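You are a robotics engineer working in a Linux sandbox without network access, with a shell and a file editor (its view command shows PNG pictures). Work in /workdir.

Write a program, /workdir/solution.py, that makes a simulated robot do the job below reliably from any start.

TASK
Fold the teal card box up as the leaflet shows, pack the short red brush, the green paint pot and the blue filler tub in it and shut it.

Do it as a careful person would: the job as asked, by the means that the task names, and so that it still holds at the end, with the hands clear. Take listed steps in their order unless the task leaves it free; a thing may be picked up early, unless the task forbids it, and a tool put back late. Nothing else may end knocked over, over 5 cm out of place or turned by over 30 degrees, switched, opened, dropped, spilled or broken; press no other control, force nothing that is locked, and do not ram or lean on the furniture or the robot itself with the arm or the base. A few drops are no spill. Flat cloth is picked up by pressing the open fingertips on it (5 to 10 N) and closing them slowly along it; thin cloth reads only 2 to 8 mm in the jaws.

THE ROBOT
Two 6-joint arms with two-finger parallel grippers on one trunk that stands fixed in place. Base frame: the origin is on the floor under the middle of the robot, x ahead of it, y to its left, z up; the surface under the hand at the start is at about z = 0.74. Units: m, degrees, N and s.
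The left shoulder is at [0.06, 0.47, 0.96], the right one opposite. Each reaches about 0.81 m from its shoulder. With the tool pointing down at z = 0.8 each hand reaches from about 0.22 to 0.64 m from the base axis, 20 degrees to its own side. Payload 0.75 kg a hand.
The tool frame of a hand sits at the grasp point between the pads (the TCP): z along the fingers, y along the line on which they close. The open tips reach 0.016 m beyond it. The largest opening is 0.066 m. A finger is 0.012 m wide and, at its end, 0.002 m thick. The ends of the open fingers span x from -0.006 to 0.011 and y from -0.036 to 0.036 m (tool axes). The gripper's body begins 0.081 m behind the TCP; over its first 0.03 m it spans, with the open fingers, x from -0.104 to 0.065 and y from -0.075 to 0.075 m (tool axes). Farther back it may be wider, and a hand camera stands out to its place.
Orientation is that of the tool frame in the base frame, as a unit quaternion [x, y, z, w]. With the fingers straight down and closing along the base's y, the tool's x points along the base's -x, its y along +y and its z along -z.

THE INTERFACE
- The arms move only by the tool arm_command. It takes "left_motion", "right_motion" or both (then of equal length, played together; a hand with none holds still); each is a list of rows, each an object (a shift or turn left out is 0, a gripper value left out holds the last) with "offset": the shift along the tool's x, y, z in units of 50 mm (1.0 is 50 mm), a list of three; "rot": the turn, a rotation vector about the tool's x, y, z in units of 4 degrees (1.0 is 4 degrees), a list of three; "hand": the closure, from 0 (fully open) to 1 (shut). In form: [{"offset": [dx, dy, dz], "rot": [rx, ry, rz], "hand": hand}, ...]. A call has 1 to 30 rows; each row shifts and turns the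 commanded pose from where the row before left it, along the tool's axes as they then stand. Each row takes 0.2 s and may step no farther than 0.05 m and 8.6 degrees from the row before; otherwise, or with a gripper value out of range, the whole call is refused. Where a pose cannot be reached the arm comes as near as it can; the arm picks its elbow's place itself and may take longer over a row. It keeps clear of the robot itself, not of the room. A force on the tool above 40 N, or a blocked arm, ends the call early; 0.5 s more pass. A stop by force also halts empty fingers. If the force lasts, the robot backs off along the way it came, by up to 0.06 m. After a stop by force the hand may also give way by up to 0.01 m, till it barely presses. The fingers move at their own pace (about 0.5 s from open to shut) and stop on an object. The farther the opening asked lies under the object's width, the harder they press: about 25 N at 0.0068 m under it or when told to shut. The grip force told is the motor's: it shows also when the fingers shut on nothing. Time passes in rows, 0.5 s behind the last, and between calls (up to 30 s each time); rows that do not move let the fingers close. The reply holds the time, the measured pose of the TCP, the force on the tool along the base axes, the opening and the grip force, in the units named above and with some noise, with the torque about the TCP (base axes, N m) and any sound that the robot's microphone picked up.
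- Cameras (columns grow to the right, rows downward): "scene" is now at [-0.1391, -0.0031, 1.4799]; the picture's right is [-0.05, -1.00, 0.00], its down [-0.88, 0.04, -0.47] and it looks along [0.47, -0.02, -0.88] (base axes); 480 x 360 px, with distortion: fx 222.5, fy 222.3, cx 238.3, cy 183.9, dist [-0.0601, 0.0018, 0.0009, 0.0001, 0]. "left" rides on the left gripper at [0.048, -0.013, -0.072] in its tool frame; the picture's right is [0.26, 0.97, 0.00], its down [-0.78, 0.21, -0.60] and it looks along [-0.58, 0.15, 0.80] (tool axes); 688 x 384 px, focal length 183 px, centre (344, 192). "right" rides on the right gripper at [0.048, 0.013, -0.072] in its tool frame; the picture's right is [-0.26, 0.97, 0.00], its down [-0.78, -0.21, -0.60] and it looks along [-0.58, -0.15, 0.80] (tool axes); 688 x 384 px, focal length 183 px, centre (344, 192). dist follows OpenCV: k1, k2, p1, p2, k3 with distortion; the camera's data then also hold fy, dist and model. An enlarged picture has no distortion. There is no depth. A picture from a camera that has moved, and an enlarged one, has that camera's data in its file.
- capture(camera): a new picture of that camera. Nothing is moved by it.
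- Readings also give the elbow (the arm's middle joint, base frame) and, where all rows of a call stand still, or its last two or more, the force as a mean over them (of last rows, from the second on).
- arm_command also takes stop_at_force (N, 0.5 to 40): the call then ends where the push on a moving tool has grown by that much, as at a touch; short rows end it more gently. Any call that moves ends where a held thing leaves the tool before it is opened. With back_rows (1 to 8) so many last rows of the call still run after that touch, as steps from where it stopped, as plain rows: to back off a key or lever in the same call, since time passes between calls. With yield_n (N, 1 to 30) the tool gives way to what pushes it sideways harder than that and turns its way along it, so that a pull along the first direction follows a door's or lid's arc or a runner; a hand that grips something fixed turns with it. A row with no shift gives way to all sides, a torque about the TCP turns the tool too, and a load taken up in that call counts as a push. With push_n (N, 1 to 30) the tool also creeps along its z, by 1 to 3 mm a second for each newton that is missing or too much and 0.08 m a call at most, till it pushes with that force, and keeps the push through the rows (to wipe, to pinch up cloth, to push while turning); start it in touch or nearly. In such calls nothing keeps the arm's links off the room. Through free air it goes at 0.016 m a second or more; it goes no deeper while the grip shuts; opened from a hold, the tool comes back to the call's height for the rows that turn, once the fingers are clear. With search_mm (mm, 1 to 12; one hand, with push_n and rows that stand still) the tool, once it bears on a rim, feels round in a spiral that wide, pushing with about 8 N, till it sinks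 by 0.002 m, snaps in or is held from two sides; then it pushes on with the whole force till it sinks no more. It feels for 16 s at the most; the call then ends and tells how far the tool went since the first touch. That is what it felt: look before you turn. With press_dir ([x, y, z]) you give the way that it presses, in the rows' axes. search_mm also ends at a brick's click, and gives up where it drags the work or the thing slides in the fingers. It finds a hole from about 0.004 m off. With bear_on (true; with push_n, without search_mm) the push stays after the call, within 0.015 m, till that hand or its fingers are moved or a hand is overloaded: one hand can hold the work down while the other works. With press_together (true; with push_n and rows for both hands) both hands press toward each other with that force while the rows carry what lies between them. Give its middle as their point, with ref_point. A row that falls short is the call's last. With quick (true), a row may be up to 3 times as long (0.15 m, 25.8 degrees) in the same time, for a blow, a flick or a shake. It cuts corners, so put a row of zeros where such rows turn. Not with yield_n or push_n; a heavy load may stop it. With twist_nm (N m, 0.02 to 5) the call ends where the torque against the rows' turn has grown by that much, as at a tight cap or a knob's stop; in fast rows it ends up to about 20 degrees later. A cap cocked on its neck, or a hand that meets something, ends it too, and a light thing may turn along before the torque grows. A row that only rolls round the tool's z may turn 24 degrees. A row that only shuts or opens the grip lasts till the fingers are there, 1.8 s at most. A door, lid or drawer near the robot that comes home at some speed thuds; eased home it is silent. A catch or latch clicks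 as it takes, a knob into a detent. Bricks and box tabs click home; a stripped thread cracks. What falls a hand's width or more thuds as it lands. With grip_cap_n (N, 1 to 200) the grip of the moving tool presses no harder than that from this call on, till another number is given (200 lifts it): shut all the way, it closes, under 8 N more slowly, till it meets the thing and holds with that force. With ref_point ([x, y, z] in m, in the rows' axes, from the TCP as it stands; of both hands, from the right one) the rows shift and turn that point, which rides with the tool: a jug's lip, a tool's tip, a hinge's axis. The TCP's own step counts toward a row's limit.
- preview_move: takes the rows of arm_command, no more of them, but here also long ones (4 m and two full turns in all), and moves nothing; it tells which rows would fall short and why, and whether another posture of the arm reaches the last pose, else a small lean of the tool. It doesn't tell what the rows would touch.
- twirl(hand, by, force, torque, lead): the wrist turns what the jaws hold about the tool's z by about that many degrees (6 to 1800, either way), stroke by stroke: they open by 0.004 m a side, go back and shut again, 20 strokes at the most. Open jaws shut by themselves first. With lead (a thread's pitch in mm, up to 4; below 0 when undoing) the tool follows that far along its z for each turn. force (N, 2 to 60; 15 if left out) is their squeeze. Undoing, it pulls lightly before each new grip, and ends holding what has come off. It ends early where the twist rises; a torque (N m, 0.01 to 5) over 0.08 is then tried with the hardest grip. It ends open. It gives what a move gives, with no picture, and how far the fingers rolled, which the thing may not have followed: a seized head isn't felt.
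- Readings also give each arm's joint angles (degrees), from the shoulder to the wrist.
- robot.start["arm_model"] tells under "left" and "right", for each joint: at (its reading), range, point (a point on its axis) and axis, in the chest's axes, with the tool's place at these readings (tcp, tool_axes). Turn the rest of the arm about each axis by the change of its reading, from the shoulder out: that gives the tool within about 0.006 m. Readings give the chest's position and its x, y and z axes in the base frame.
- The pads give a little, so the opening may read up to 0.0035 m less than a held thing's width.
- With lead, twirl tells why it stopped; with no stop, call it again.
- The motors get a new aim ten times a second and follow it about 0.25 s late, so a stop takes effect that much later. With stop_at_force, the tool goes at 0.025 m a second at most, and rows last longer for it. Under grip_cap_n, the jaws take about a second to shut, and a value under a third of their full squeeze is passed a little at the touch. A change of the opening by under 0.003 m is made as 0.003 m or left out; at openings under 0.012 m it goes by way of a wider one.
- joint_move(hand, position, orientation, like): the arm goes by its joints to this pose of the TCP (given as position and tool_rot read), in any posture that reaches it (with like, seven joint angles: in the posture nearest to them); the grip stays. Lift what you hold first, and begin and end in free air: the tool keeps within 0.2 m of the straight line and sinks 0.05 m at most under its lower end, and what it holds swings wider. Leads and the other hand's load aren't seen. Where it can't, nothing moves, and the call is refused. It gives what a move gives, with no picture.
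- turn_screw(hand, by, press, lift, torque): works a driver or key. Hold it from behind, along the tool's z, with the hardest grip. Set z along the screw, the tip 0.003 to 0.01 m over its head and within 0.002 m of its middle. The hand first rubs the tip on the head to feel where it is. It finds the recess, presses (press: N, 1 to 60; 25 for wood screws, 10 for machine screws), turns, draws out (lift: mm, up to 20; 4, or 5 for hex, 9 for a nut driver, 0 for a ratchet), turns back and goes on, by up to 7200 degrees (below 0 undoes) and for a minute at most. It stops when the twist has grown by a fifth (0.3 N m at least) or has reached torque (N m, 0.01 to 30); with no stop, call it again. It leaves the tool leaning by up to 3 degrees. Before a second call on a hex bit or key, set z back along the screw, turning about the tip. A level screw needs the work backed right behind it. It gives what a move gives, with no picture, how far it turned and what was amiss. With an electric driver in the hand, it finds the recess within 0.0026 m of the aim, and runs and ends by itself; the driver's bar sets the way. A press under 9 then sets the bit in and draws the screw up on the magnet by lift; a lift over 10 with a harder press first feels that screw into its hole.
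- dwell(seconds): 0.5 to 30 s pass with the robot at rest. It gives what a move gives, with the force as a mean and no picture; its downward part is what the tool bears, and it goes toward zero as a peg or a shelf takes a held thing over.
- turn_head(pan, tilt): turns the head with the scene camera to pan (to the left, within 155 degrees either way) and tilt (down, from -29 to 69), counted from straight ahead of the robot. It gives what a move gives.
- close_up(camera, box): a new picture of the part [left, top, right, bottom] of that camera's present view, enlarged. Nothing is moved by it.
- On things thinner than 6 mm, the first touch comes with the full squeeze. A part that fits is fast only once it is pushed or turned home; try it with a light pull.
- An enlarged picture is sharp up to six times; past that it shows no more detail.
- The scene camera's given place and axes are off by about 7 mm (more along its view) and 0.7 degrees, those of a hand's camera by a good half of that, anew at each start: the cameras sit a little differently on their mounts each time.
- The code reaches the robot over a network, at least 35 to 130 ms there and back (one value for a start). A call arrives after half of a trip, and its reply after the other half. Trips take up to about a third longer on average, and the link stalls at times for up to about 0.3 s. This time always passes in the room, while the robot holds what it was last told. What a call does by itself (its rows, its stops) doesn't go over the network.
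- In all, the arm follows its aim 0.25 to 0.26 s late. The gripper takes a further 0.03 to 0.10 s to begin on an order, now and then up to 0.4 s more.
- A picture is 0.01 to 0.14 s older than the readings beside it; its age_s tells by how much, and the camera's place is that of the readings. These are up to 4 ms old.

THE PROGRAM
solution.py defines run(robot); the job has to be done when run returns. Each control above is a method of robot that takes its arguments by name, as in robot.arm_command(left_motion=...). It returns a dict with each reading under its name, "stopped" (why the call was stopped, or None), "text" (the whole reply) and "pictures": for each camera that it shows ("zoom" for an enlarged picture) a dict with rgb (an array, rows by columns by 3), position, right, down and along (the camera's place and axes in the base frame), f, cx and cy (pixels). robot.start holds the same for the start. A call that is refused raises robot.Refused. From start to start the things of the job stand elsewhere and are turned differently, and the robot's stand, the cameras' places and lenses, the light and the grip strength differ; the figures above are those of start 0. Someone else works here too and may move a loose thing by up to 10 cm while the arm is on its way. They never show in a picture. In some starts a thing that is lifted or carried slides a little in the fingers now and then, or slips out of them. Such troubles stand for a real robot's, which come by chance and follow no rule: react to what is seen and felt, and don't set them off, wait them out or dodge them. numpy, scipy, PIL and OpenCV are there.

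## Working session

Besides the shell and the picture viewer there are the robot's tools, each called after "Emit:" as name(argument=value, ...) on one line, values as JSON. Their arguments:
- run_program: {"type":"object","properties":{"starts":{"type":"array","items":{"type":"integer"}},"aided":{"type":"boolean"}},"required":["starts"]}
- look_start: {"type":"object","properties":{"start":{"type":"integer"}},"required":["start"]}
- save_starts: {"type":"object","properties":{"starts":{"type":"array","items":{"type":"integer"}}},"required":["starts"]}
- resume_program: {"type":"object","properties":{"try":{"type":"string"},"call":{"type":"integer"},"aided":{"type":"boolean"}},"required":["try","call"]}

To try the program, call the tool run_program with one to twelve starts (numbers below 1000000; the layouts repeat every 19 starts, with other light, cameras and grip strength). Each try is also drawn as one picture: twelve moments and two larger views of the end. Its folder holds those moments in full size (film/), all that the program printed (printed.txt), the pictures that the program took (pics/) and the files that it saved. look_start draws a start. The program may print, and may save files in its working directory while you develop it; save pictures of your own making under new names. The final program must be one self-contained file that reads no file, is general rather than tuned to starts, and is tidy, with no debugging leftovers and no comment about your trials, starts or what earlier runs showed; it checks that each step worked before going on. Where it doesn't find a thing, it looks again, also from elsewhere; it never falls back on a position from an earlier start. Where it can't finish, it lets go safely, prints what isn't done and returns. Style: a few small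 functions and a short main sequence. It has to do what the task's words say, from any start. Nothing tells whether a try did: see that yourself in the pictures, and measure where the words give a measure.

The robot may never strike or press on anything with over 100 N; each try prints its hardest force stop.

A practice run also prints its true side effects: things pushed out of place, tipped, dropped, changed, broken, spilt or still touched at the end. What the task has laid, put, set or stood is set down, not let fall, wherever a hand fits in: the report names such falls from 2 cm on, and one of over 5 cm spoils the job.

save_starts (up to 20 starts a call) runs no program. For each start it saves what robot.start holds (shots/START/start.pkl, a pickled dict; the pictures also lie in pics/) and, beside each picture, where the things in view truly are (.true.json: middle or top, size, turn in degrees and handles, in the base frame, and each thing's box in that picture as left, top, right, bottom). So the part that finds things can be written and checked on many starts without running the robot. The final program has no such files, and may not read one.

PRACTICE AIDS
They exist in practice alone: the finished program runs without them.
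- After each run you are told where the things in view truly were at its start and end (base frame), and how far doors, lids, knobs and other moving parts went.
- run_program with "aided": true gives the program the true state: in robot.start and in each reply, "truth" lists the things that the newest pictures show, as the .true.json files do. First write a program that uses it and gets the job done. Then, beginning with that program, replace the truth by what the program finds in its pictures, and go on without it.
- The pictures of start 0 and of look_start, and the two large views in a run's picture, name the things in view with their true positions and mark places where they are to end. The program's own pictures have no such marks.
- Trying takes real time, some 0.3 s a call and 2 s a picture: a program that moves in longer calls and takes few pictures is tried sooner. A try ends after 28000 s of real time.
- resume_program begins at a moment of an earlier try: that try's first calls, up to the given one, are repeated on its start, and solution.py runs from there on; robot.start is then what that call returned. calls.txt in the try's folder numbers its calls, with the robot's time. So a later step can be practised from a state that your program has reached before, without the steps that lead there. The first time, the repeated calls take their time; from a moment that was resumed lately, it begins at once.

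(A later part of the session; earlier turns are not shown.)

```bash
cd /workdir && cat src/c_vis.py src/d_arm.py
```

```text
# ---------------------------------------------------------------- pictures

class Picture:
    def __init__(self, data):
        self.rgb = data['rgb'].astype(np.float32)
        self.T = pose(np.array(data['position']) * 1000,
                      orthonormal(np.array([data['right'], data['down'], data['along']]).T))
        self.f = np.array([data['f'], data.get('fy', data['f'])])
        self.c = np.array([data['cx'], data['cy']]) - 0.5
        self.k = data.get('dist', [0, 0])
        self.smooth = cv2.GaussianBlur(self.rgb, (0, 0), 0.8)
        self.teal = self.smooth[..., 1:].mean(-1) - self.smooth[..., 0]

    def pixel(self, P, T=None):
        P = apply(inv(self.T if T is None else T), P)
        x = P[..., :2] / np.maximum(P[..., 2:], 1)
        r = np.minimum((x ** 2).sum(-1, keepdims=True), 3)
        return x * (1 + self.k[0] * r + self.k[1] * r * r) * self.f + self.c

    def inside(self, p, margin=4):
        h, w = self.teal.shape
        return (p[..., 0] > margin) & (p[..., 0] < w - 1 - margin) & (p[..., 1] > margin) & (p[..., 1] < h - 1 - margin)


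def sample(image, p):
    return map_coordinates(image, [p[..., 1], p[..., 0]], order=1, mode='nearest')


HALF_OUTLINE = [
    [(0, 183.5), (29.5, 183.5), (31, 186.5), (63.5, 186.5), (65, 183.5), (81.3, 183.5), (84, 133)],
    [(89.5, 144), (120, 144), (130, 124), (130, 85), (131.7, 85), (131.7, -84.5), (130, -84.5), (130, -117),
     (120, -136), (89.5, -136)],
    [(82.2, -138), (95, -143.5), (105, -156), (118.6, -179), (118.6, -274), (82.2, -288), (82.2, -295), (77, -295),
     (65.2, -331.5), (0, -331.5)],
    [(30, 79), (65.5, 79)], [(65.5, 83.3), (30, 83.3)]]


def blank_outline():
    points, normals = [], []
    for side in (1, -1):
        for line in HALF_OUTLINE:
            line = np.array(line, float) * [side, 1]
            for a, b in zip(line[:-1], line[1:]):
                t = unit(b - a)
                for s in np.arange(3, np.linalg.norm(b - a) - 2.9, 3):
                    points.append([*(a + t * s), CARD])
                    normals.append([-side * t[1], side * t[0], 0])
    return np.array(points), np.array(normals)


def teal_edges(pic, T, P, N, reach):
    p = pic.pixel(P, T)
    t = unit(pic.pixel(P + np.cross(N, Z), T) - p + 1e-9)
    n = np.stack([-t[:, 1], t[:, 0]], 1)
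    n *= np.sign(((pic.pixel(P + N, T) - p) * n).sum(1))[:, None]
    s = np.arange(-reach - 2, reach + 2.1, 0.5)
    profile = sample(pic.teal, p[:, None] + s[:, None] * n[:, None])
    drop = (profile[:, :-4] - profile[:, 4:]) * (profile[:, :-4] > 20)
    i, k = np.arange(len(P)), drop.argmax(1).clip(1, len(s) - 6)
    a, b, c = drop[i, k - 1], drop[i, k], drop[i, k + 1]
    off = s[k + 2] + 0.25 * (a - c) / np.minimum(a - 2 * b + c, -1e-6)
    ok = pic.inside(p) & (apply(inv(T), P)[:, 2] > 30) & (b > 12) & (abs(off) < reach + 0.5)
    if reach > 5:
        ok &= sample(pic.teal, p + (off + 5)[:, None] * n) < 3
    return ok, p + off[:, None] * n, n


def locate_camera(pic, T, reaches=(30, 20, 12, 8, 5, 3, 2, 2)):
    """Pose of the camera over the flat blank and its information matrix, from a first guess T."""
    P, N = blank_outline()
    for reach in reaches:
        ok, found, n = teal_edges(pic, T, P, N, reach)
        if ok.sum() < 30:
            return None
        for _ in range(4):
            def miss(x):
                return ((pic.pixel(P[ok], T @ nudge(x)) - found[ok]) * n[ok]).sum(1)
            r = miss(np.zeros(6))
            J = np.stack([(miss(e * 0.01) - r) / 0.01 for e in np.eye(6)], 1)
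            w = 1 / (1 + (r / (reach / 5 + 0.1)) ** 2)
            A = J.T @ (J * w[:, None])
            T = T @ nudge(-np.linalg.solve(A + np.eye(6) * reach * 0.01, J.T @ (w * r)))
    return (T, A, (abs(r) < 1).sum()) if (abs(r) < 1).mean() > 0.75 else None


# ---------------------------------------------------------------- arms

TIP = pose((2.5, 0, 16))
JOINTS = [0, 1, 3, 4, 5, 6]
STIFFNESS = np.array([1.35, 4.7, 3.5, 0.55, 2.1, 0.4])


class Step:
    """A pose of the fingertips, the opening, and the force exerted at a point of the hand."""

    def __init__(self, T, gap=None, force=(0, 0, 0), at=(0, 0, 0)):
        self.T, self.gap, self.force, self.at = T, gap, np.array(force, float), np.array(at, float)


class Arm:
    def __init__(self, robot, name):
        self.robot, self.name, self.side = robot, name, 1 if name == 'left' else -1
        model, chest = robot.start['arm_model'][name], np.array(robot.start['chest position'])
        self.at, self.range = np.array(model['at'])[JOINTS], np.array(model['range'])[JOINTS]
        self.points, self.axes = (np.array(model['point'])[JOINTS] + chest) * 1000, unit(np.array(model['axis'])[JOINTS])
        self.home = pose((model['tcp'] + chest) * 1000, orthonormal(np.array(model['tool_axes']).T)) @ TIP
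        self.error, self.views = np.zeros(12), []
        self.read(robot.start)
        self.command, self.lead, self.aimed = self.told, np.zeros(6), self.q
        self.mount = inv(self.told) @ Picture(robot.start['pictures'][name]).T

    def chain(self, q):
        T, points, axes = np.eye(4), [], []
        for point, axis, angle in zip(self.points, self.axes, q - self.at):
            points.append(apply(T, point))
            axes.append(T[:3, :3] @ axis)
            T = T @ about(point, axis, angle)
        return T @ self.home, np.array(points), np.array(axes)

    def solve(self, T, q):
        for _ in range(40):
            F, points, axes = self.chain(q)
            e = difference(F, T) * [1, 1, 1, 3, 3, 3]
            if np.linalg.norm(e) < 0.02:
                break
            J = np.vstack([np.cross(axes, F[:3, 3] - points).T * np.pi / 180, 3 * axes.T])
            step = np.linalg.solve(J.T @ J + 1e-3 * np.eye(6), J.T @ e)
            q = np.clip(q + step / max(1, abs(step).max() / 20), *self.range.T)
        return q, np.linalg.norm(e)

    def base(self, error):
        return about(np.array([350.0, 0, TABLE]), np.r_[error[9:11], 0], 1) @ pose(error[6:9])

    def true_pose(self, q, error=None):
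        error = self.error if error is None else error
        return self.base(error) @ self.chain(q + error[:6])[0]

    def joints_for(self, T, q):
        q, miss = self.solve(inv(self.base(self.error)) @ T, q + self.error[:6])
        if miss > 1:
            raise Trouble(f'the {self.name} hand cannot reach {T[:3, 3].round()}')
        return q - self.error[:6]

    def posture(self, T):
        """Joints for a pose, with the elbow up and the wrist bent down."""
        swing = -self.side * heading(T[:3, 3] - 216 * T[:3, 2] - self.points[0])
        roll = (swing + self.side * (heading(T[:3, 1]) - 90) + 180) % 360 - 180
        return self.joints_for(T, np.array([swing, 15, 85, 0, 75, roll]))

    def read(self, reply):
        def get(key):
            return np.array(reply[f'{self.name}_{key}'])
        self.told = pose(get('position') * 1000, Rotation.from_quat(get('tool_rot')).as_matrix()) @ TIP
        self.q = self.solve(self.told, get('joint angles')[JOINTS])[0]
        self.gap, self.force, self.grip = get('finger_gap') * 1000, get('contact_force'), get('grip_force')

    @property
    def T(self):
        return self.true_pose(self.q)

    @property
    def goal(self):
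        return self.true_pose(self.aimed)

    def slack(self, q):
        """How far each joint sags under the arm's weight, and how far it trails for friction."""
        F, p, axes = self.chain(q)
        hand = F[:3, 3] - 130 * F[:3, 2]

        def lever(j, point):
            return np.cross(point - p[j], -Z) @ axes[j] / 100
        shoulder = 0.8 * lever(1, (p[1] + p[2]) / 2) + 0.8 * lever(1, (p[2] + p[4]) / 2) + lever(1, hand)
        sag = np.array([0, 0.07 + 0.137 * shoulder, 0.4, 0.6 * lever(3, hand), 0.06 + 0.43 * lever(4, hand), 0])
        return sag, np.array([0.33, 0.2 + 0.06 * abs(shoulder), 0.48, 0.25, 0.2, 0.35])

    def command_for(self, step):
        """The pose to ask for, so that the soft joints come to the step's pose and exert its force."""
        q = self.joints_for(step.T, self.aimed)
        self.lead, self.aimed = np.clip(self.lead + (q - self.aimed) * 12, -1, 1), q
        sag, play = self.slack(q)
        F, points, axes = self.chain(q)
        torque = np.cross(axes, apply(F, step.at) - points) @ step.force / 1000
        return self.chain(np.clip(q - sag + play * self.lead + torque / STIFFNESS, *self.range.T))[0]

    def rows_to(self, command, gap, count):
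        start, rows = self.command @ inv(TIP), []
        poses = [between(start, command @ inv(TIP), i / count) for i in range(count + 1)]
        for A, B in zip(poses, poses[1:]):
            shift = inv(A) @ B
            rows.append({'offset': list(shift[:3, 3] / 50), 'rot': list(rotvec(shift[:3, :3]) / 4)})
            if gap is not None:
                rows[-1]['hand'] = float(np.clip(1 - gap / 66, 0, 1))
        self.command = command
        return rows

    def follow(self, steps):
        play({self: steps})

    def go(self, *poses, gap=None, step=25):
        poses = [self.goal, *poses]
        self.follow([Step(T, gap) for A, B in zip(poses, poses[1:]) for T in line(A, B, step)])

    def travel(self, T, gap=None, height=75):
        """Up to a height over the table, across by the joints, and down to the pose."""
        A = self.goal
        up, over = (raised(P, max(0, TABLE + height - P[2, 3])) for P in (A, T))
        start, end = self.joints_for(up, self.aimed), self.posture(over)
        count = int(max(abs(end - start).max() / 7, np.linalg.norm(over[:3, 3] - up[:3, 3]) / 35)) + 2
        across = [self.true_pose(q) for q in np.linspace(start, end, count)]
        across = [raised(P, max(0, TABLE + height - P[2, 3])) for P in across[1:]]
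        self.follow([Step(P) for P in line(A, up, 20)] + [Step(P, gap) for P in across + line(over, T, 20)])

    def jump(self, T):
        self.aimed = self.posture(T)
        self.command = self.chain(self.aimed)[0]
        tcp = self.command @ inv(TIP)
        self.read(self.robot.joint_move(hand=self.name, position=list(tcp[:3, 3] / 1000),
                                        orientation=list(Rotation.from_matrix(tcp[:3, :3]).as_quat()),
                                        like=list(np.insert(self.aimed, 2, 0))))

    def stand_by(self):
        self.travel(aim((330, self.side * 300, TABLE + 140), -Z, Y), height=120)

    def picture(self):
        return Picture(self.robot.capture(camera=self.name)['pictures'][self.name])

    def find_mount(self):
        pic = Picture(self.robot.close_up(camera=self.name, box=[244, 110, 444, 222])['pictures']['zoom'])
        mask = (pic.teal < 0.55 * np.median(pic.teal[:, 280:400])) & (pic.smooth[..., 1] < 0.85 * np.median(pic.smooth[:, 280:400, 1]))
        mask = cv2.morphologyEx(mask.astype(np.uint8), cv2.MORPH_OPEN, np.ones((3, 3)))
        labels = cv2.connectedComponents(mask)[1]
        corners = np.array([[5, -self.gap / 2, 0], [-5, -self.gap / 2, 0], [5, self.gap / 2, 0], [-5, self.gap / 2, 0]])
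        found = []
        for sign in (-1, 1):
            root = pic.pixel(np.array([0, sign * (self.gap / 2 + 2), -14]), self.mount).round().astype(int)
            patch = labels[max(root[1] - 30, 0):root[1] + 30, max(root[0] - 30, 0):root[0] + 30]
            points = np.argwhere(labels == np.bincount(patch[patch > 0]).argmax())[:, ::-1]
            near = (sign > 0) == (self.name == 'right')
            for way in ([1, -0.7] if near else [0.5, -0.8]), ([1, 0.28] if near else [1, -0.15]):
                reach = points @ unit([-sign * way[0], way[1]])
                found.append(points[reach > reach.max() - 0.7].mean(0))
        fit = least_squares(lambda x: (pic.pixel(corners, pose(x) @ self.mount) - found).ravel(), np.zeros(3), loss='soft_l1')
        self.mount = pose(fit.x) @ self.mount
        print(self.name, 'mount', fit.x.round(1), fit.fun.round(1))

    def calibrate(self, blank):
        pic = self.picture()
        fit = locate_camera(pic, inv(blank) @ self.T @ self.mount)
        if fit is None:
            return False
        camera, info = blank @ fit[0], fit[1]
        spread = np.linalg.inv(info) * 6 + np.diag([0.4, 0.4, 0.4, 0.15, 0.15, 0.15]) ** 2
        self.views.append((self.q, camera, np.linalg.cholesky(np.linalg.inv(spread)).T))
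        before = difference(self.T, camera @ inv(self.mount))
        self.refit()
        print(self.name, 'view', fit[2], before.round(1), difference(self.T, camera @ inv(self.mount)).round(1))
        return True

    def refit(self):
        prior = np.array([1.5, 1, 1, 2.5, 2.5, 2.5, 10, 10, 10, 0.5, 0.5, 1])

        def miss(error):
            out = [error / prior]
            for q, camera, weight in self.views:
                D = inv(self.true_pose(q, error) @ self.mount) @ camera
                out.append(weight @ np.r_[D[:3, 3], rotvec(D[:3, :3])])
            return np.concatenate(out)
        self.error = least_squares(miss, self.error, loss='soft_l1', f_scale=2).x


def play(paths):
    """Take one arm or both through their steps, in time with each other."""
    rows, before = {arm: [] for arm in paths}, {arm: (arm.command, arm.aimed) for arm in paths}
    try:
        for steps in zip(*paths.values()):
            commands = [arm.command_for(step) for arm, step in zip(paths, steps)]
            count = max(len(line(arm.command @ inv(TIP), T @ inv(TIP), 48, 8.4)) for arm, T in zip(paths, commands))
            for arm, step, T in zip(paths, steps, commands):
                rows[arm] += arm.rows_to(T, step.gap, count)
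    except Trouble:
        for arm in paths:
            arm.command, arm.aimed = before[arm]
        raise
    for i in range(0, len(rows[arm]), 30):
        reply = arm.robot.arm_command(**{f'{arm.name}_motion': rows[arm][i:i + 30] for arm in paths})
        for arm in paths:
            arm.read(reply)
        if reply['stopped']:
            for arm in paths:
                arm.command, arm.aimed = arm.chain(arm.q - arm.slack(arm.q)[0])[0], arm.q
            raise Trouble(f'a move was stopped: {reply["stopped"]}')
```

```bash
cd /workdir && cat src/f_ops.py src/x_dev.py exp/common.py exp/f4.py; cat mk o v
```

```text
# ---------------------------------------------------------------- hand movements

class Fork:
    """Poses of an open hand astride a crease, given by one fingertip in the crease's frame."""

    def __init__(self, H, camera, tilt=0, finger=1):
        self.H, self.tilt, self.finger = H, tilt, finger
        self.outer = np.sign(H[:3, 1] @ camera)

    def at(self, x, z, lean, gap, fx=0, fz=0):
        tip = np.array([0, self.finger * self.outer * gap / 2, 0])
        hand = pose((x, 0, z), turn(Y, lean) @ turn(X, -self.outer * self.tilt)) @ aim(0, -Z, self.outer * X)
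        return Step(self.H @ hand @ pose(-tip), gap, self.H[:3, :3] @ (fx, 0, fz), tip)

    def on_edge(self, length, angle, lean, gap, inward=0, along=0, overlap=0):
        """The fingertip at the edge of a panel bent by an angle, or past the edge by an overlap."""
        R = turn(-Y, angle)
        x, _, z = R @ (length, 0, -CARD / 2) - turn(-Y, max(angle, 90 - lean)) @ X * overlap
        fx, _, fz = R @ (-inward, 0, along)
        return self.at(x, z, lean, gap, fx, fz)

    def angle_of(self, arm):
        x, _, z = apply(inv(self.H) @ arm.T, (0, self.finger * self.outer * arm.gap / 2, 0))
        return heading((x, z)) + np.degrees(CARD / 2 / np.hypot(x, z))


class Holder:
    """A hand that pins the box to the table."""

    def __init__(self, arm, T, force, gap):
        self.arm, self.T, self.force = arm, T, force
        arm.travel(raised(T, 20), gap)
        arm.follow([Step(P) for P in line(arm.goal, T, 5)] + [self.step(share) for share in np.linspace(0, 1, 5)])

    def step(self, share=1, against=np.zeros(3)):
        return Step(self.T, None, -share * self.force * Z - 0.7 * against * [1, 1, 0])

    def against(self, arm, steps):
        play({arm: steps, self.arm: [self.step(1, step.force) for step in steps]})

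    def drag(self, shift):
        path = line(self.T, pose(shift) @ self.T, 10)
        self.T, pull = path[-1], 0.35 * self.force * unit(shift)
        self.arm.follow([Step(T, None, pull - self.force * Z) for T in path] + [self.step()] * 2)

    def leave(self):
        self.arm.follow([self.step(share) for share in (0.6, 0.3, 0)] + [Step(raised(self.T, h)) for h in (3, 10, 25)])


class Job:
    def pin(self, arm, u, v, tilt, force=22, gap=40):
        lean = (0, -arm.side * sin(tilt), -cos(tilt))
        return Holder(arm, self.box.T @ aim((u, v, CARD + 5 * sin(tilt)), lean, arm.side * X), force, gap)

    def break_in(self, holder, arm, fork, name, length, push, top, lean=8, gap=62):
        """Lift a flat panel by friction: the fingertip pushes on its edge and carries it up round the crease."""
        floor = 2 * sin(lean) + 5 * sin(fork.tilt) - 0.4
        arm.travel(fork.at(length + 5, 25, lean, gap).T, gap)
        arm.follow([fork.at(length + 5, z, lean, gap, 0, -down) for z, down in
                    keyed((20, 0), (4, floor + 3, 0), (1, floor, 1), (2, floor, 3))])
        self.rep('down', arm, name)  #dev
        holder.against(arm, [fork.at(x, floor, lean, gap, -inward, -down) for x, inward, down in
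                             keyed((length + 5, 0, 3), (4, length, 5, 3), (4, length, push, 2))])
        self.rep('touch', arm, name)  #dev
        holder.against(arm, [fork.on_edge(length, angle, lean, gap, push * inward, push * along) for angle, inward, along in
                             keyed((2, 1, 0.3), (5, 16, 1, 0.45), (4, 28, 1, 0.35), (7, top, 0.75, 0.25), (8, top, 0.75, 0.25))])
        self.rep('up', arm, name)  #dev
        holder.against(arm, [fork.on_edge(r, top, lean, gap, push * inward) for r, inward in
                             keyed((length, 0.5), (2, length + 2, 0), (2, length + 14, 0))])
        self.rep('off', arm, name)  #dev
        self.box.angle[name] = 0.45 * (top - 11)

    def sweep(self, holder, arm, fork, name, length, top, overlap=12, lean=20):
        """Get a fingertip behind a raised panel, fold it over and hold it there while the crease sets."""
        start = self.box.angle[name]
        low = max(length * sin(start) - overlap, 3)
        arm.follow([fork.at(x, z, 8, 60) for x, z in keyed(
            (length * cos(start) + 8, 35), (4, length * cos(start) + 8, low), (2, length * cos(start), low))])
        self.rep('under', arm, name)  #dev
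        path = keyed((start, 8, 60, 3, 0), (2, start + 6, 8, 60, 4, 2.5), (6, 55, 10, 50, 2, 4), (5, 85, 14, 36, 0, 4.5),
                     (10, top, lean, 24, 0, 6))
        holder.against(arm, [fork.on_edge(length, *key, overlap) for key in path])
        self.rep(f'top {fork.angle_of(arm):.0f}', arm, name)  #dev
        more = np.clip(top - fork.angle_of(arm), -8, 15)
        holder.against(arm, [fork.on_edge(length, top + more, lean, 24, 0, 6, overlap)] * 2)
        self.rep(f'top {fork.angle_of(arm):.0f}', arm, name)  #dev
        self.snap('top')  #dev
        self.robot.dwell(seconds=7)
        holder.against(arm, [fork.on_edge(length, a, lean, 24, 0, along, overlap) for a, along in keyed((top, 5), (7, 72, 0))])
        self.rep('rest', arm, name)  #dev
        self.box.angle[name] = 0.665 * (top - 11)

    def carry_by_wall(self, arm, name, camera, to):
        """Take the box by a standing wall and slide it to a place."""
        fork = Fork(self.box.crease(name), camera)
        x, _, z = turn(-Y, self.box.angle[name]) @ X * 28
        grip = fork.at(x, z, 0, 0).T
        arm.travel(raised(grip, 35), 30)
        arm.follow([Step(T) for T in line(arm.goal, grip, 12)] + [Step(grip, 0)] * 3)
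        self.rep('gripped', arm, name)  #dev
        grip = to @ inv(self.box.T) @ grip
        arm.follow([Step(T) for T in line(arm.goal, grip, 12, 3)] + [Step(grip)] * 2 + [Step(grip, 24)] * 3)
        arm.go(raised(grip, 45))
        self.box.T = to

    def fold_ear(self, holder, arm, name, top=143):
        """Push an ear round its upright crease with the shut fingers."""
        H = self.box.crease(name)
        hand = self.box.T @ aim(0, (0, -arm.side * sin(20), -cos(20)), -Y)
        finger = np.array([(a * (5 + 0.3 * s), b * (2 + 0.38 * s), -s) for a in (1, -1) for b in (1, -1) for s in (0, 26)])
        finger = finger @ hand[:3, :3].T

        def behind(angle, clear=0, force=0):
            along, _, normal = (H[:3, :3] @ turn(-Y, angle)).T
            tip = H[:3, 3] + 38 * along - normal * ((finger @ normal).max() + CARD / 2 + clear)
            return Step(pose((*tip[:2], TABLE + 18), hand[:3, :3]), 0, force * normal)
        start = self.box.angle[name]
        arm.travel(behind(start, 12).T, 0)
        arm.follow([behind(*key) for key in keyed((start, 12, 0), (2, start, 0, 0.5), (18, top, 0, 1.5))])
        self.rep('top', arm, name, PANELS[name][0])  #dev
        self.snap('ear')  #dev
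        self.robot.dwell(seconds=7)
        arm.follow([behind(*key) for key in keyed((top, 0, 1), (7, 80, 3, 0))])
        arm.go(raised(arm.goal, 45))
        self.rep('rest', arm, name, PANELS[name][0])  #dev
        self.box.angle[name] = 0.665 * (top - 11)

    def roll_front(self, holder, arm):
        """Stand the front wall up and roll its inner wall over the ears, one finger leading and one backing the wall."""
        fork = Fork(self.box.crease('front wall'), -X, finger=-1)
        start = self.box.angle['front wall']

        def rolled(bend, lean, force):
            R = turn(-Y, 90 + bend)
            x, _, z = 45.3 * Z + turn(-Y, bend / 2) @ Z * 6.7 + R @ (32, 0, -CARD / 2 - 2 * max(cos(bend), 0))
            gap = (2 - x) / cos(lean) if bend >= 90 else 60 - bend * 0.2
            fx, _, fz = R @ Z * force
            return fork.at(x, z, lean, gap, fx * (bend < 90), fz)
        x, z = 100 * cos(start) + 8, 100 * sin(start) - 18
        arm.travel(fork.at(x + 5, z, 20, 60).T, 60, height=110)
        holder.against(arm, [fork.at(*key) for key in keyed((x, z, 20, 60, 0), (6, 40, 72, 20, 60, -1.5), (6, 4, 83, 20, 60, -3))])
        self.rep('upright', arm)  #dev
        self.snap('upright')  #dev
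        for keys in (((0, 20, 4), (7, 45, 20, 7)), ((45, 20, 7), (7, 90, 20, 6)), ((90, 20, 6), (7, 130, 12, 6)), ((130, 12, 6), (6, 160, 3, 4)), ((160, 3, 4), (4, 178, 0, 0))):
            holder.against(arm, [rolled(*key) for key in keyed(*keys)[1:]])
            self.rep(f'roll {keys[1][1]}', arm)  #dev
            self.snap('roll', (0, 70, 20))  #dev
        arm.follow([Step(arm.goal, 0)] * 4)
        self.rep('squeezed', arm)  #dev
        self.box.angle.update({'front wall': 90, 'wall top': 90, 'inner wall': 90})


# ================= dev helpers
import pickle, base64, zlib
np.set_printoptions(precision=1,suppress=True,linewidth=200)
OUT=[]
def print(*a): OUT.append(' '.join(f'{x:.1f}' if isinstance(x,float) else str(x) for x in a)+'\n')
class Rec:
    def __init__(s,robot): s.r=robot; s.start=robot.start; s.Refused=robot.Refused; s.log=[]; s.truth={t['name']:t for t in robot.start.get('truth',[])}; s.fresh=list(s.truth); s.n=0; s.tag=''; s.time=0
    def __getattr__(s,f):
        def g(**k):
            r=getattr(s.r,f)(**k); s.n+=1; s.time=r.get('time_s',s.time)
            if r.get('truth'): s.truth.update({t['name']:t for t in r['truth']}); s.fresh=[t['name'] for t in r['truth']]
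            d={a:b for a,b in r.items() if a!='pictures'}; d['pictures']={c:{a:b for a,b in p.items() if a!='rgb'} for c,p in r.get('pictures',{}).items()}; d['tag']=s.tag
            s.log.append((s.n,f,k,d))
            if r.get('stopped'): print('STOPPED',s.n,r['stopped'])
            extra=[l for l in r.get('text','').split('\n') if l and not l.startswith(('left_','right_','time_s','chest','head pan')) and 'joints allow' not in l and 'stops so far' not in l]
            if extra and f not in('capture','close_up'): print('TEXT',s.n,' '.join(extra)[:300])
            return r
        return g
TRUE={n:'teal card box '+n.replace('far','left').replace('near','right').replace('wing','lid wing').replace('flap','lid flap') for n in list(PANELS)[1:]}
SHORT=dict(zip(list(PANELS)[1:],'F T I B L FL fS fF fB fW nS nF nB nW'.split()))
MARKS={'side':((86.5,0),(109.1,0)),'front ear':((109.8,83.4),(109,112)),'back ear':((109.8,-83),(109,-108.5)),'wing':((81.8,-213.3),(99.3,-216)),'front wall':((0,86.6),(0,109.5)),'wall top':((0,131.8),(0,135.3)),'inner wall':((0,138.5),(0,160.7)),'back wall':((0,-86.5),(0,-109.1)),'lid':((0,-131.4),(0,-213))}
def true_box(truth,fresh=None,flat=True):
    b=Box(np.eye(4)); P=[[0,0,1.4]]; Q=[truth['teal card box']['centre']]
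    for n,t in TRUE.items():
        if t in truth: b.angle[n]=truth[t]['now']
    for n,t in TRUE.items():
        m=MARKS.get(n.replace('far ','').replace('near ',''))
        if m and t in (fresh or truth) and all(TRUE[p] in (fresh or truth) for p in [PANELS[n][0]] if p!='base'):
            for (u,v),key in zip(m,('pivot','centre')): P.append(apply(b.panel(n),(u*(-1 if 'near' in n else 1),v,1.4))); Q.append(truth[t][key])
    P,Q=np.array(P),np.array(Q)*1000
    if len(P)<4:
        t=truth['teal card box']; b.T=on_table(Q[0,0],Q[0,1],t['yaw']+180); return b
    U,_,V=np.linalg.svd((Q-Q.mean(0)).T@(P-P.mean(0))); R=U@np.diag([1,1,np.linalg.det(U@V)])@V
    b.T=pose(Q.mean(0)-R@P.mean(0),R)
    if flat: b.T=on_table(b.T[0,3],b.T[1,3],heading(R[:,0]))
    return b
def est_force(a):
    qc=a.solve(a.command,a.q)[0]; sag,play=a.slack(a.q); F,p,ax=a.chain(a.q); w=1/(play*STIFFNESS)
    return np.linalg.lstsq(np.cross(ax,F[:3,3]-p)/1000*w[:,None],STIFFNESS*(qc+sag-a.q-play*a.lead)*w,rcond=None)[0]
class Dev(Job):
    def __init__(s,robot):
        s.robot=Rec(robot)
        if RESUME:
            st=pickle.loads(zlib.decompress(base64.b64decode(RESUME))); s.robot.n=st['n']; s.robot.truth={**st['truth'],**s.robot.truth}; s.stage=st['stage']
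            s.L,s.R=Arm.__new__(Arm),Arm.__new__(Arm)
            for a,k in ((s.L,'L'),(s.R,'R')): a.__dict__.update(st[k]); a.robot=s.robot
            s.scene=Picture.__new__(Picture); s.scene.__dict__.update(st['scene']); s.look()
        else: s.L=Arm(s.robot,'left'); s.R=Arm(s.robot,'right'); s.stage=None
    def mark(s,stage):
        s.robot.dwell(seconds=0.5); s.stage=stage
        st=dict(n=s.robot.n,truth=s.robot.truth,stage=stage,scene={k:getattr(s.scene,k) for k in ('T','f','c','k')},**{k:{x:y for x,y in a.__dict__.items() if x!='robot'} for a,k in ((s.L,'L'),(s.R,'R'))})
        pickle.dump(st,open(f'ck_{stage}.pkl','wb')); print('== MARK',stage,'call',s.robot.n,'t',s.robot.time)
    def look(s): s.box=true_box(s.robot.truth,s.robot.fresh); return s.box
    def state(s,*ks):
        b=true_box(s.robot.truth,s.robot.fresh,False)
        return f"box {b.T[:3,3]-[0,0,TABLE]} {rotvec(b.T[:3,:3])} "+' '.join(f"{SHORT[n]}={a:.0f}"+('' if TRUE[n] in s.robot.fresh else '?') for n,a in b.angle.items() if (n in ks if ks else abs(a)>1))
    def rep(s,tag,a,*ks): print(f'[{s.robot.n}]',tag,s.state(*ks),'| gap',a.gap,'grip',float(a.grip),'err',s.box.T[:3,:3].T@difference(a.goal,a.T)[:3],'F',s.box.T[:3,:3].T@est_force(a))
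    def snap(s,tag,P=(0,0,20),w=50):
        s.robot.tag=tag; u,v=s.scene.pixel(apply(s.box.T,P))
        s.robot.close_up(camera='scene',box=[int(u-w),int(v-w*.75),int(u+w),int(v+w*.75)]); 0
    def setup(s):
        for a,y in ((s.L,420),(s.R,-480)): a.jump(aim([300,y,950],-Z,Y))
        s.robot.turn_head(pan=0,tilt=58)
        s.scene=Picture(s.robot.capture(camera='scene')['pictures']['scene']); B=s.look().T
        for a,sg in ((s.R,-1),(s.L,1)):
            for i,(p,tilt,yaw) in enumerate([((0,30*sg,60),(0,0),0),((40,30*sg,90),(20,0),70),((0,50*sg,90),(25,-20),-70),((0,20*sg,90),(10,20),0)]):
                T=B@pose(p,turn([-sg*tilt[0],tilt[1],0],1)@turn(Z,yaw)@aim([0,0,0],-Z,Y)[:3,:3])
                a.travel(T,66)
                if i==0 and not DRY: a.find_mount()
                if not DRY: a.calibrate(B)
            print(a.error)
            a.stand_by()
DRY=False
def run(robot):
    d=Dev(robot); robot_=robot
    try: experiment(d)
    except Exception:
        import traceback; print(traceback.format_exc()[-900:])
    finally:
        pickle.dump((d.robot.start,d.robot.log),open('log.pkl','wb'))
        open('out.txt','w').write(''.join(OUT))
def item(d,name): t=d.robot.truth[name]; return np.array(t['centre'][:2])*1000,t['yaw']
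def move_item(d,name,to):
    L=d.L; p,yaw=item(d,name); G=aim((*p,TABLE+10),-Z,Y); P=aim((*to,TABLE+10.5),-Z,Y)
    L.travel(raised(G,45),66); L.go(G,step=12); L.follow([Step(G,0)]*4); d.rep('grip',L,'-')
    L.travel(raised(P,10),height=50); L.go(P,step=4); L.follow([Step(P,66)]*3); L.go(raised(P,60)); print(item(d,name))
def wall(d,name,u,v,hold):
    L,R=d.L,d.R
    d.look(); h=d.pin(L,u,hold,33); d.look(); d.rep('pinned',L,'-')
    fork=lambda tilt=8:Fork(d.look().crease(name)@pose((0,v*(1 if 'far' in name else -1),0)),-Y,tilt)
    d.break_in(h,R,fork(),name,45.2,14,58); d.snap('broken'); R.picture()
    d.sweep(h,R,fork(16 if 'far' in name else 8),name,45.2,143); R.picture(); R.go(raised(R.goal,40)); h.leave(); L.stand_by()
def experiment(d):
    L,R=d.L,d.R
    if DRY: d.setup(); d.box.T=on_table(337,-27,8)
    h=d.pin(R,0,-40,20,12,50); h.drag(on_table(322,-70)[:3,3]-d.look().T[:3,3]); h.leave(); R.stand_by(); d.rep('dragged',R,'-')
    if DRY: d.box.T=on_table(322,-70,8)
    wall(d,'far side',-15,-60,-5); d.look(); d.carry_by_wall(R,'far side',-Y,on_table(380,-70,-6)); R.stand_by(); d.mark('far')
    wall(d,'near side',25,0,55); d.look(); d.carry_by_wall(R,'near side',-Y,on_table(335,-20,0)); d.mark('sides')
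    d.look(); h=d.pin(R,0,-42,30,20)
    for n in ('far front ear','near front ear'): d.look(); d.fold_ear(h,L,n)
    d.h=h; d.mark('ears')
    d.break_in(h,L,Fork(d.look().crease('front wall'),-X),'front wall',97,8,75); d.rep('broken',L); d.look(); d.mark('front')
    d.roll_front(h,L); L.follow([Step(L.goal,30)]*4); d.rep('open',L); L.picture(); h.leave(); R.stand_by(); L.go(raised(L.goal,50)); d.snap('end'); d.mark('rolled')
#!/usr/bin/env python3
import sys,glob,base64,zlib,pickle,py_compile
s=''.join(open(f).read() for f in sorted(glob.glob('/workdir/src/*.py')))+open('/workdir/exp/common.py').read()+open(f'/workdir/exp/{sys.argv[1]}.py').read()
r=None
if len(sys.argv)>2:
    f=sorted(glob.glob(f'/workdir/runs/{sys.argv[2]}*/ck_{sys.argv[3]}.pkl'))[-1]; b=open(f,'rb').read(); r=base64.b64encode(zlib.compress(b)).decode(); print(f.split('/')[-2],'call',pickle.loads(b)['n'])
open('/workdir/solution.py','w').write(s+f'\nRESUME={r!r}\n'); py_compile.compile('/workdir/solution.py',doraise=True)
#!/bin/bash
cat $(ls -d runs/* | tail -1)/out.txt
#!/usr/bin/env python3
# v run cols scale callnumbers/tags...
import sys,glob,os,pickle,cv2,numpy as np
def pictures(run):
    st,log=pickle.load(open(run+'/log.pkl','rb'))
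    fs=sorted([f for f in glob.glob(run+'/pics/*.png') if not os.path.basename(f).startswith('000')],key=lambda f:int(os.path.basename(f).split('_')[0]))
    ls=[l for l in log if l[1] in('capture','close_up')]
    return list(zip(ls,fs[len(fs)-len(ls):]))
def find(r): return sorted(glob.glob('runs/*'))[-1] if r=='last' else sorted(glob.glob(f'runs/{r}*'))[-1]
if __name__=='__main__':
    run=find(sys.argv[1]); cols,scale=int(sys.argv[2]),float(sys.argv[3]); sel=sys.argv[4:]; T=[]
    for (n,f,k,d),fn in pictures(run):
        cam='z' if f=='close_up' else k['camera'][0]
        if any(s in(str(n),d['tag'],d['tag']+':'+cam,cam,'all') for s in sel):
            i=cv2.imread(fn); i=cv2.resize(i,None,fx=scale,fy=scale,interpolation=cv2.INTER_AREA)
            for c,w in((0,3),((0,255,255),1)): cv2.putText(i,f"{n} {d['tag']}",(4,16),0,.5,c,w)
            T.append(i)
    h,w=max(i.shape[0] for i in T),max(i.shape[1] for i in T); T=[np.pad(i,((0,h-i.shape[0]),(0,w-i.shape[1]),(0,0))) for i in T]
    while len(T)%cols: T.append(T[0]*0)
    cv2.imwrite('pics/m.png',np.vstack([np.hstack(T[i:i+cols]) for i in range(0,len(T),cols)])); print(run,len(T))
```

```bash
cd /workdir && cat dry.py; ./o; ls runs; cat truth.py | head -40
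```

```text
#!/usr/bin/env python3
"""dry.py start [-v]: kinematic run of solution.py with clearance checks per call"""
import sys,pickle,numpy as np
from scipy.spatial import cKDTree
from scipy.spatial.transform import Rotation
import solution as S
from truth import truth
def cube(x,y,s,d=8):
    g=[np.linspace(a,b,max(2,int((b-a)/d)+1)) for a,b in (x,y,s)]; P=np.stack(np.meshgrid(*g,indexing='ij'),-1)
    m=np.ones(P.shape[:3],bool); m[1:-1,1:-1,1:-1]=0; return P[m]*[1,1,-1]
def body(side): return np.vstack([cube((-25,25),(-75,75),(97,125)),cube((15,63),(-25-13*side,25-13*side),(72,115)),cube((-107,0),(-25,25),(122,170)),cube((-30,30),(-35,35),(125,240))])
BODY={1:body(1),-1:body(-1)}
def fingers(gap):
    P=[]
    for s in np.arange(0,97,4.):
        w=min(5+.3*s,25); t=min(2+.38*s,30)
        for x in np.linspace(-w,w,5):
            for y in (0,t): P+=[(x,gap/2+y,-s),(x,-gap/2-y,-s)]
    return np.array(P)
def box_cloud(box):
    out={}
    for n,(_,_,_,o) in S.PANELS.items():
        o=np.array(o,np.float32); g=np.stack(np.meshgrid(np.arange(o[:,0].min(),o[:,0].max(),5),np.arange(o[:,1].min(),o[:,1].max(),5)),-1).reshape(-1,2)
        g=np.array([p for p in g if S.cv2.pointPolygonTest(o,(float(p[0]),float(p[1])),False)>=0]+[a+(b-a)*t for a,b in zip(o,np.roll(o,1,0)) for t in np.linspace(0,1,20)])
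        out[n]=np.c_[g,np.full(len(g),1.4)]
    return out
CLOUD=box_cloud(None)
class Fake:
    Refused=RuntimeError
    def __init__(s,n):
        s.start=pickle.load(open(f'shots/{n}/start.pkl','rb')); s.start['truth']=list(truth(n).values()); s.steps=[]; s.t=0; s.arms={}; s.gap={'left':66,'right':66}; s.n=0
    def reply(s):
        r={'stopped':None,'time_s':s.t}
        for n,a in s.arms.items():
            T=a.chain(a.aimed)[0]@S.inv(S.TIP)
            r.update({n+'_position':T[:3,3]/1000,n+'_tool_rot':Rotation.from_matrix(T[:3,:3]).as_quat(),n+'_joint angles':np.insert(a.aimed,2,0),n+'_finger_gap':s.gap[n]/1000,n+'_contact_force':[0,0,0],n+'_grip_force':0})
        return r
    def arm_command(s,**k):
        s.t+=0.7+0.2*max(len(v) for a,v in k.items() if a.endswith('motion'))
        if s.steps:
            W={}
            def low(k,v,info=''):
                if k not in W or v<W[k][0]: W[k]=(v,info)
            box=DEV[0].box; cl={n:S.apply(box.panel(n),P) for n,P in CLOUD.items()}; names=np.concatenate([[n]*len(P) for n,P in cl.items()]); tree=cKDTree(np.vstack(list(cl.values())))
            for a,T,gap,q in s.steps:
                if gap is not None: s.gap[a.name]=gap
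                B=S.apply(T,BODY[a.side]); F=S.apply(T,fingers(s.gap[a.name])); o=s.arms['left' if a.name=='right' else 'right']; O=S.apply(o.goal,np.vstack([BODY[o.side],fingers(s.gap[o.name])])); A=np.vstack([B,F])
                low('hands',cKDTree(O).query(A)[0].min()); low('platform',np.maximum(A[:,0]-175,A[:,2]-833).min()); low('table',B[:,2].min()-740)
                dd,ii=tree.query(B); low('body-box',dd.min(),names[ii[dd.argmin()]])
                low('reach',600-np.linalg.norm(T[:3,3]-216*T[:3,2]-[60,470*a.side,960])); low('J5',min(q[4],126-q[4])); low('J46',175-max(abs(q[3]),abs(q[5]))); low('maxx',600-A[A[:,2]<900,0].max(initial=0))
            lim=dict(hands=30,platform=12,table=15,reach=25,J5=20,J46=8,maxx=60); lim['body-box']=10
            bad={k:v for k,v in W.items() if v[0]<lim[k] or '-v' in sys.argv}
            import inspect
            if bad: S.print('  !!',a.name,'/'.join(f'{f.function}:{f.lineno}' for f in inspect.stack()[3:7] if f.function not in("follow","against","experiment",'run','<module>')),' '.join(f'{k}={v[0]:.0f}{v[1]}' for k,v in bad.items()),'q',q.round())
        s.steps=[]; return s.reply()
    def joint_move(s,**k): s.t+=2; return s.reply()
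    def turn_head(s,**k): return s.reply()
    def dwell(s,seconds): s.t+=seconds; return s.reply()
    def capture(s,camera): return {'pictures':{camera:s.start['pictures'][camera]}}
    def close_up(s,camera,box): return {'pictures':{'zoom':s.start['pictures'][camera]}}
DEV=[]; fake=Fake(int(sys.argv[1])); S.DRY=True; S.RESUME=None
old=S.Arm.command_for
def cf(a,step):
    r=old(a,step); fake.steps.append((a,step.T,step.gap,a.aimed)); return r
S.Arm.command_for=cf
di=S.Dev.__init__
def init(d,robot): di(d,robot); fake.arms={'left':d.L,'right':d.R}; DEV.append(d); d.box=S.true_box(d.robot.truth)
S.Dev.__init__=init; S.Dev.look=lambda d:d.box; S.Dev.rep=lambda *a:None; S.Dev.snap=lambda *a,**k:None; S.Dev.mark=lambda d,st:S.print('== mark',st,'t',fake.t)
d=S.Dev(fake)
try: S.experiment(d)
except Exception:
    import traceback; S.print(traceback.format_exc()[-700:])
print(''.join(S.OUT),'time',round(fake.t))
[61] dragged box [325.4 -67.    0.1] [ 0.1 -0.   9. ]  | gap 50.0 grip 0.1 err [-0.9 -1.3 -0.3] F [ 2.3  1.5 -1.9]
[63] pinned box [325.3 -67.2   0.1] [0.1 0.  9. ]  | gap 39.8 grip 0.1 err [-1.2 -1.1  1. ] F [  0.4  -0.1 -23. ]
[65] down box [325.3 -67.2   0.1] [0.1 0.  9. ] fS=0 | gap 61.4 grip 0.0 err [-2.1  0.5 -0.1] F [-1.8 -1.9  1. ]
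[66] touch box [325.3 -67.2   0.1] [0.1 0.  9. ] fS=0 | gap 64.3 grip 6.0 err [-2.2  1.4  0.5] F [-16.   -2.3   0.6]
[67] up box [324.2 -68.2   0. ] [0.1 0.1 8. ] fS=52 | gap 63.9 grip 3.9 err [-0.7 -1.1 -1. ] F [-11.3  -1.9  -4.4]
[68] off box [324.1 -68.2   0.1] [0.1 0.1 8. ] fS=24 | gap 62.3 grip 0.1 err [ 1.5 -0.3  2.7] F [ 1.   1.2 -2.7]
[71] under box [324.1 -68.2   0.1] [0.1 0.1 8. ] fS=24 | gap 59.2 grip 0.2 err [-0.7  0.6 -0.9] F [-3.  -2.6  3.7]
[72] top 135 box [324.  -68.2   0. ] [0.1 0.1 8. ] fS=138 | gap 24.8 grip 1.2 err [2.9 0.8 3.2] F [-1.4  2.5 -8.3]
[73] top 139 box [324.  -68.2   0.1] [0.1 0.1 8. ] fS=142 | gap 24.1 grip 0.0 err [4.3 1.  4.9] F [-2.7  1.2 -8.6]
[76] rest box [324.  -68.2   0.1] [0.1 0.1 8. ] fS=86 | gap 24.5 grip 0.0 err [ 0.3 -2.3  0.2] F [-0.3  0.3 -0.2]
[82] gripped box [322.7 -69.1   0.1] [0.1 0.1 8.2] fS=89 | gap 2.0 grip 24.3 err [-3.3  2.5 -2.1] F [-3.8 -3.9  8.3]
== MARK far call 86 t 199.5
[88] pinned box [382.2 -73.8   0.1] [ 0.1  0.1 -6.1]  | gap 39.6 grip 0.2 err [ 2.7 -2.   2.4] F [  0.5  -0.9 -19.7]
[90] down box [382.1 -73.8   0.1] [ 0.1  0.1 -6.1] nS=0 | gap 61.7 grip 0.0 err [-2.1 -0.1 -0.2] F [-0.6 -3.   0.8]
[91] touch box [382.1 -73.8   0.1] [ 0.1  0.1 -6.1] nS=0 | gap 65.0 grip 7.8 err [ 2.8 -1.3  0. ] F [13.9  2.5 -5.3]
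[92] up box [385.4 -74.2   0. ] [ 0.1 -0.  -3.8] nS=8 | gap 61.9 grip 0.1 err [ 28.3 -14.8  -4.2] F [-1.1 -0.1  1.1]
[93] off box [385.4 -74.2   0. ] [ 0.1 -0.  -3.8] nS=8 | gap 61.9 grip 0.0 err [ 0.  -1.7 -1.2] F [-0.3  1.1 -0.8]
[96] under box [385.4 -74.2   0. ] [ 0.1 -0.  -3.8] nS=8 | gap 59.0 grip 0.4 err [ 0.   0.1 -0.3] F [-0.3 -1.5  2.6]
[97] top 139 box [386.4 -73.7   0. ] [ 0.1 -0.  -3.5] nS=140 | gap 23.6 grip 0.1 err [1.  3.8 3.9] F [ 0.8 -4.8 -4.9]
[98] top 142 box [386.3 -73.7   0.1] [ 0.1 -0.  -3.5] nS=142 | gap 23.9 grip 0.0 err [1.1 3.6 4.4] F [  3.5   0.2 -10.6]
[101] rest box [386.2 -73.6   0.1] [ 0.1 -0.  -3.4] nS=85 | gap 23.8 grip 0.1 err [-0.4  1.3 -0.3] F [-1.3 -2.7 -0.6]
[107] gripped box [383.7 -73.9   0. ] [ 0.1 -0.  -3.3] nS=90 | gap 2.0 grip 24.8 err [-0.3 -1.1 -1.6] F [-0.9 -2.6  4.9]
== MARK sides call 110 t 258.1
[115] top box [332.3 -19.7   1.8] [ 1.2 -0.  -1. ] fS=107 fF=21 | gap 0.0 grip 19.6 err [33.7 23.1  8.1] F [ -1.8 -10.5 -16.4]
[119] rest box [321.9 -14.8   0.1] [0.1 0.  4.3] fS=86 fF=5 | gap 0.0 grip 19.8 err [ 2.7  3.1 -0.7] F [-2.3  1.5  1.2]
TEXT 120 left hand out of reach, approached as far as the arm can: row 8 (row 8: the arm would meet the robot's body; short by 0.026 m and 1.0 degrees)
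[121] top box [322.  -14.9   0. ] [0.1 0.  4.3] nS=85 nF=-10 | gap 0.0 grip 20.1 err [-0.6 -3.  66. ] F [  38.  -126.2 -129.4]
[125] rest box [322.1 -14.9   0. ] [0.1 0.  4.3] nS=85 nF=-10 | gap 0.0 grip 19.3 err [ 3.2 -1.4 66.9] F [  52.1 -144.  -146.2]
== MARK ears call 126 t 305.2
[128] down box [322.1 -14.9   0. ] [0.1 0.  4.3] F=0 | gap 61.6 grip 0.0 err [ 1.8  1.  62.9] F [  52.7  -87.7 -156.2]
[129] touch box [322.1 -14.8   0. ] [0.1 0.  4.3] F=0 | gap 61.6 grip 0.1 err [ -2.4 -14.   69.5] F [  54.5  -98.9 -156.7]
[130] up box [322.2 -14.5   0.1] [0.1 0.  4.3] F=0 | gap 61.6 grip 0.1 err [-3.2 -2.  62.8] F [  44.   -89.1 -112. ]
[131] off box [322.4 -14.5   0.1] [ 0.  -0.   4.3] F=0 | gap 61.6 grip 0.0 err [ 1.6  1.4 64.8] F [  48.5  -92.4 -114.3]
[131] broken box [322.4 -14.5   0.1] [ 0.  -0.   4.3] I=1? fS=86 fF=5 fB=-11 nS=85 nF=-10 nB=-10 | gap 61.6 grip 0.0 err [ 1.6  1.4 64.8] F [  48.5  -92.4 -114.3]
== MARK front call 132 t 324.6
[134] upright box [322.3 -14.5   0.1] [0.1 0.  4.3] I=1 fS=86 fF=5 fB=-11 nS=85 nF=-10 nB=-10 | gap 61.6 grip 0.2 err [-0.1 -3.4 67.9] F [  60.3 -120.9 -123. ]
[136] roll 45 box [322.3 -14.5   0.1] [0.1 0.  4.3] I=1 fS=86 fF=5 fB=-11 nS=85 nF=-10 nB=-10 | gap 51.5 grip 0.1 err [-4.6 -1.8 63. ] F [  50.9 -111.2 -112.5]
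[138] roll 90 box [322.3 -14.5   0.1] [0.1 0.  4.3] I=1 fS=86 fF=5 fB=-11 nS=85 nF=-10 nB=-10 | gap 41.6 grip 0.1 err [ 0.2  3.8 59.3] F [  48.3 -106.7 -113.3]
[140] roll 130 box [322.4 -14.5   0.1] [0.1 0.  4.3] I=1 fS=86 fF=5 fB=-11 nS=85 nF=-10 nB=-10 | gap 34.4 grip 0.0 err [ 0.8  2.9 61.4] F [  43.2  -90.4 -119.5]
[142] roll 160 box [322.4 -14.5   0.1] [0.1 0.  4.3] I=1 fS=86 fF=5 fB=-11 nS=85 nF=-10 nB=-10 | gap 20.3 grip 0.0 err [ 2.9  0.8 65.6] F [  38.1  -72.4 -110.9]
[144] roll 178 box [322.4 -14.5   0.1] [0.1 0.  4.3] I=1 fS=86 fF=5 fB=-11 nS=85 nF=-10 nB=-10 | gap 11.5 grip 0.1 err [ 4.4 -1.6 67.1] F [  37.3  -68.7 -109.8]
[146] squeezed box [322.5 -14.5   0.1] [0.1 0.  4.3] I=1 fS=86 fF=5 fB=-11 nS=85 nF=-10 nB=-10 | gap 0.0 grip 17.4 err [ 4.7 -2.1 67.2] F [  37.2  -68.8 -110.4]
[147] open box [322.5 -14.5   0.1] [0.1 0.  4.3] I=1 fS=86 fF=5 fB=-11 nS=85 nF=-10 nB=-10 | gap 30.1 grip 0.0 err [ 4.4 -1.8 67.5] F [  38.2  -70.5 -112.7]
== MARK rolled call 153 t 354.0
002_start0
003_start14
004_start10
004_start11
005_start0
006_start0
007_start0
008_start1
008_start15
008_start9
009_start0
010_start17
011_start0
012_start0
013_start0
014_start0
015_start0
016_start5
017_start0
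018_start0
019_start0
020_start0
import json,glob,numpy as np,pickle
def truth(i):
    d={}
    for c in ['scene','left','right']:
        for t in json.load(open(f'shots/{i}/pics/000_{c}.true.json'))['things']:
            d.setdefault(t['name'],t)
    return d
if __name__=='__main__':
  names=set()
  for i in range(19):
    d=truth(i); names|=set(d)
    s=pickle.load(open(f'shots/{i}/start.pkl','rb'))
    b=d['teal card box']
    print(i,b['centre'],b['size'],b['yaw'],d['teal card box inside']['size'],'|',*[(n.split()[-1],d[n]['centre'][:2],d[n]['yaw']) for n in ['short red brush','green paint pot','blue filler tub','leaflet'] if n in d], s['head pan, tilt'], s['chest position'])
  print(names)
  for i in range(19):
    d=truth(i)
    print([d[n]['size'] for n in ['short red brush','green paint pot','blue filler tub','leaflet'] if n in d])
```

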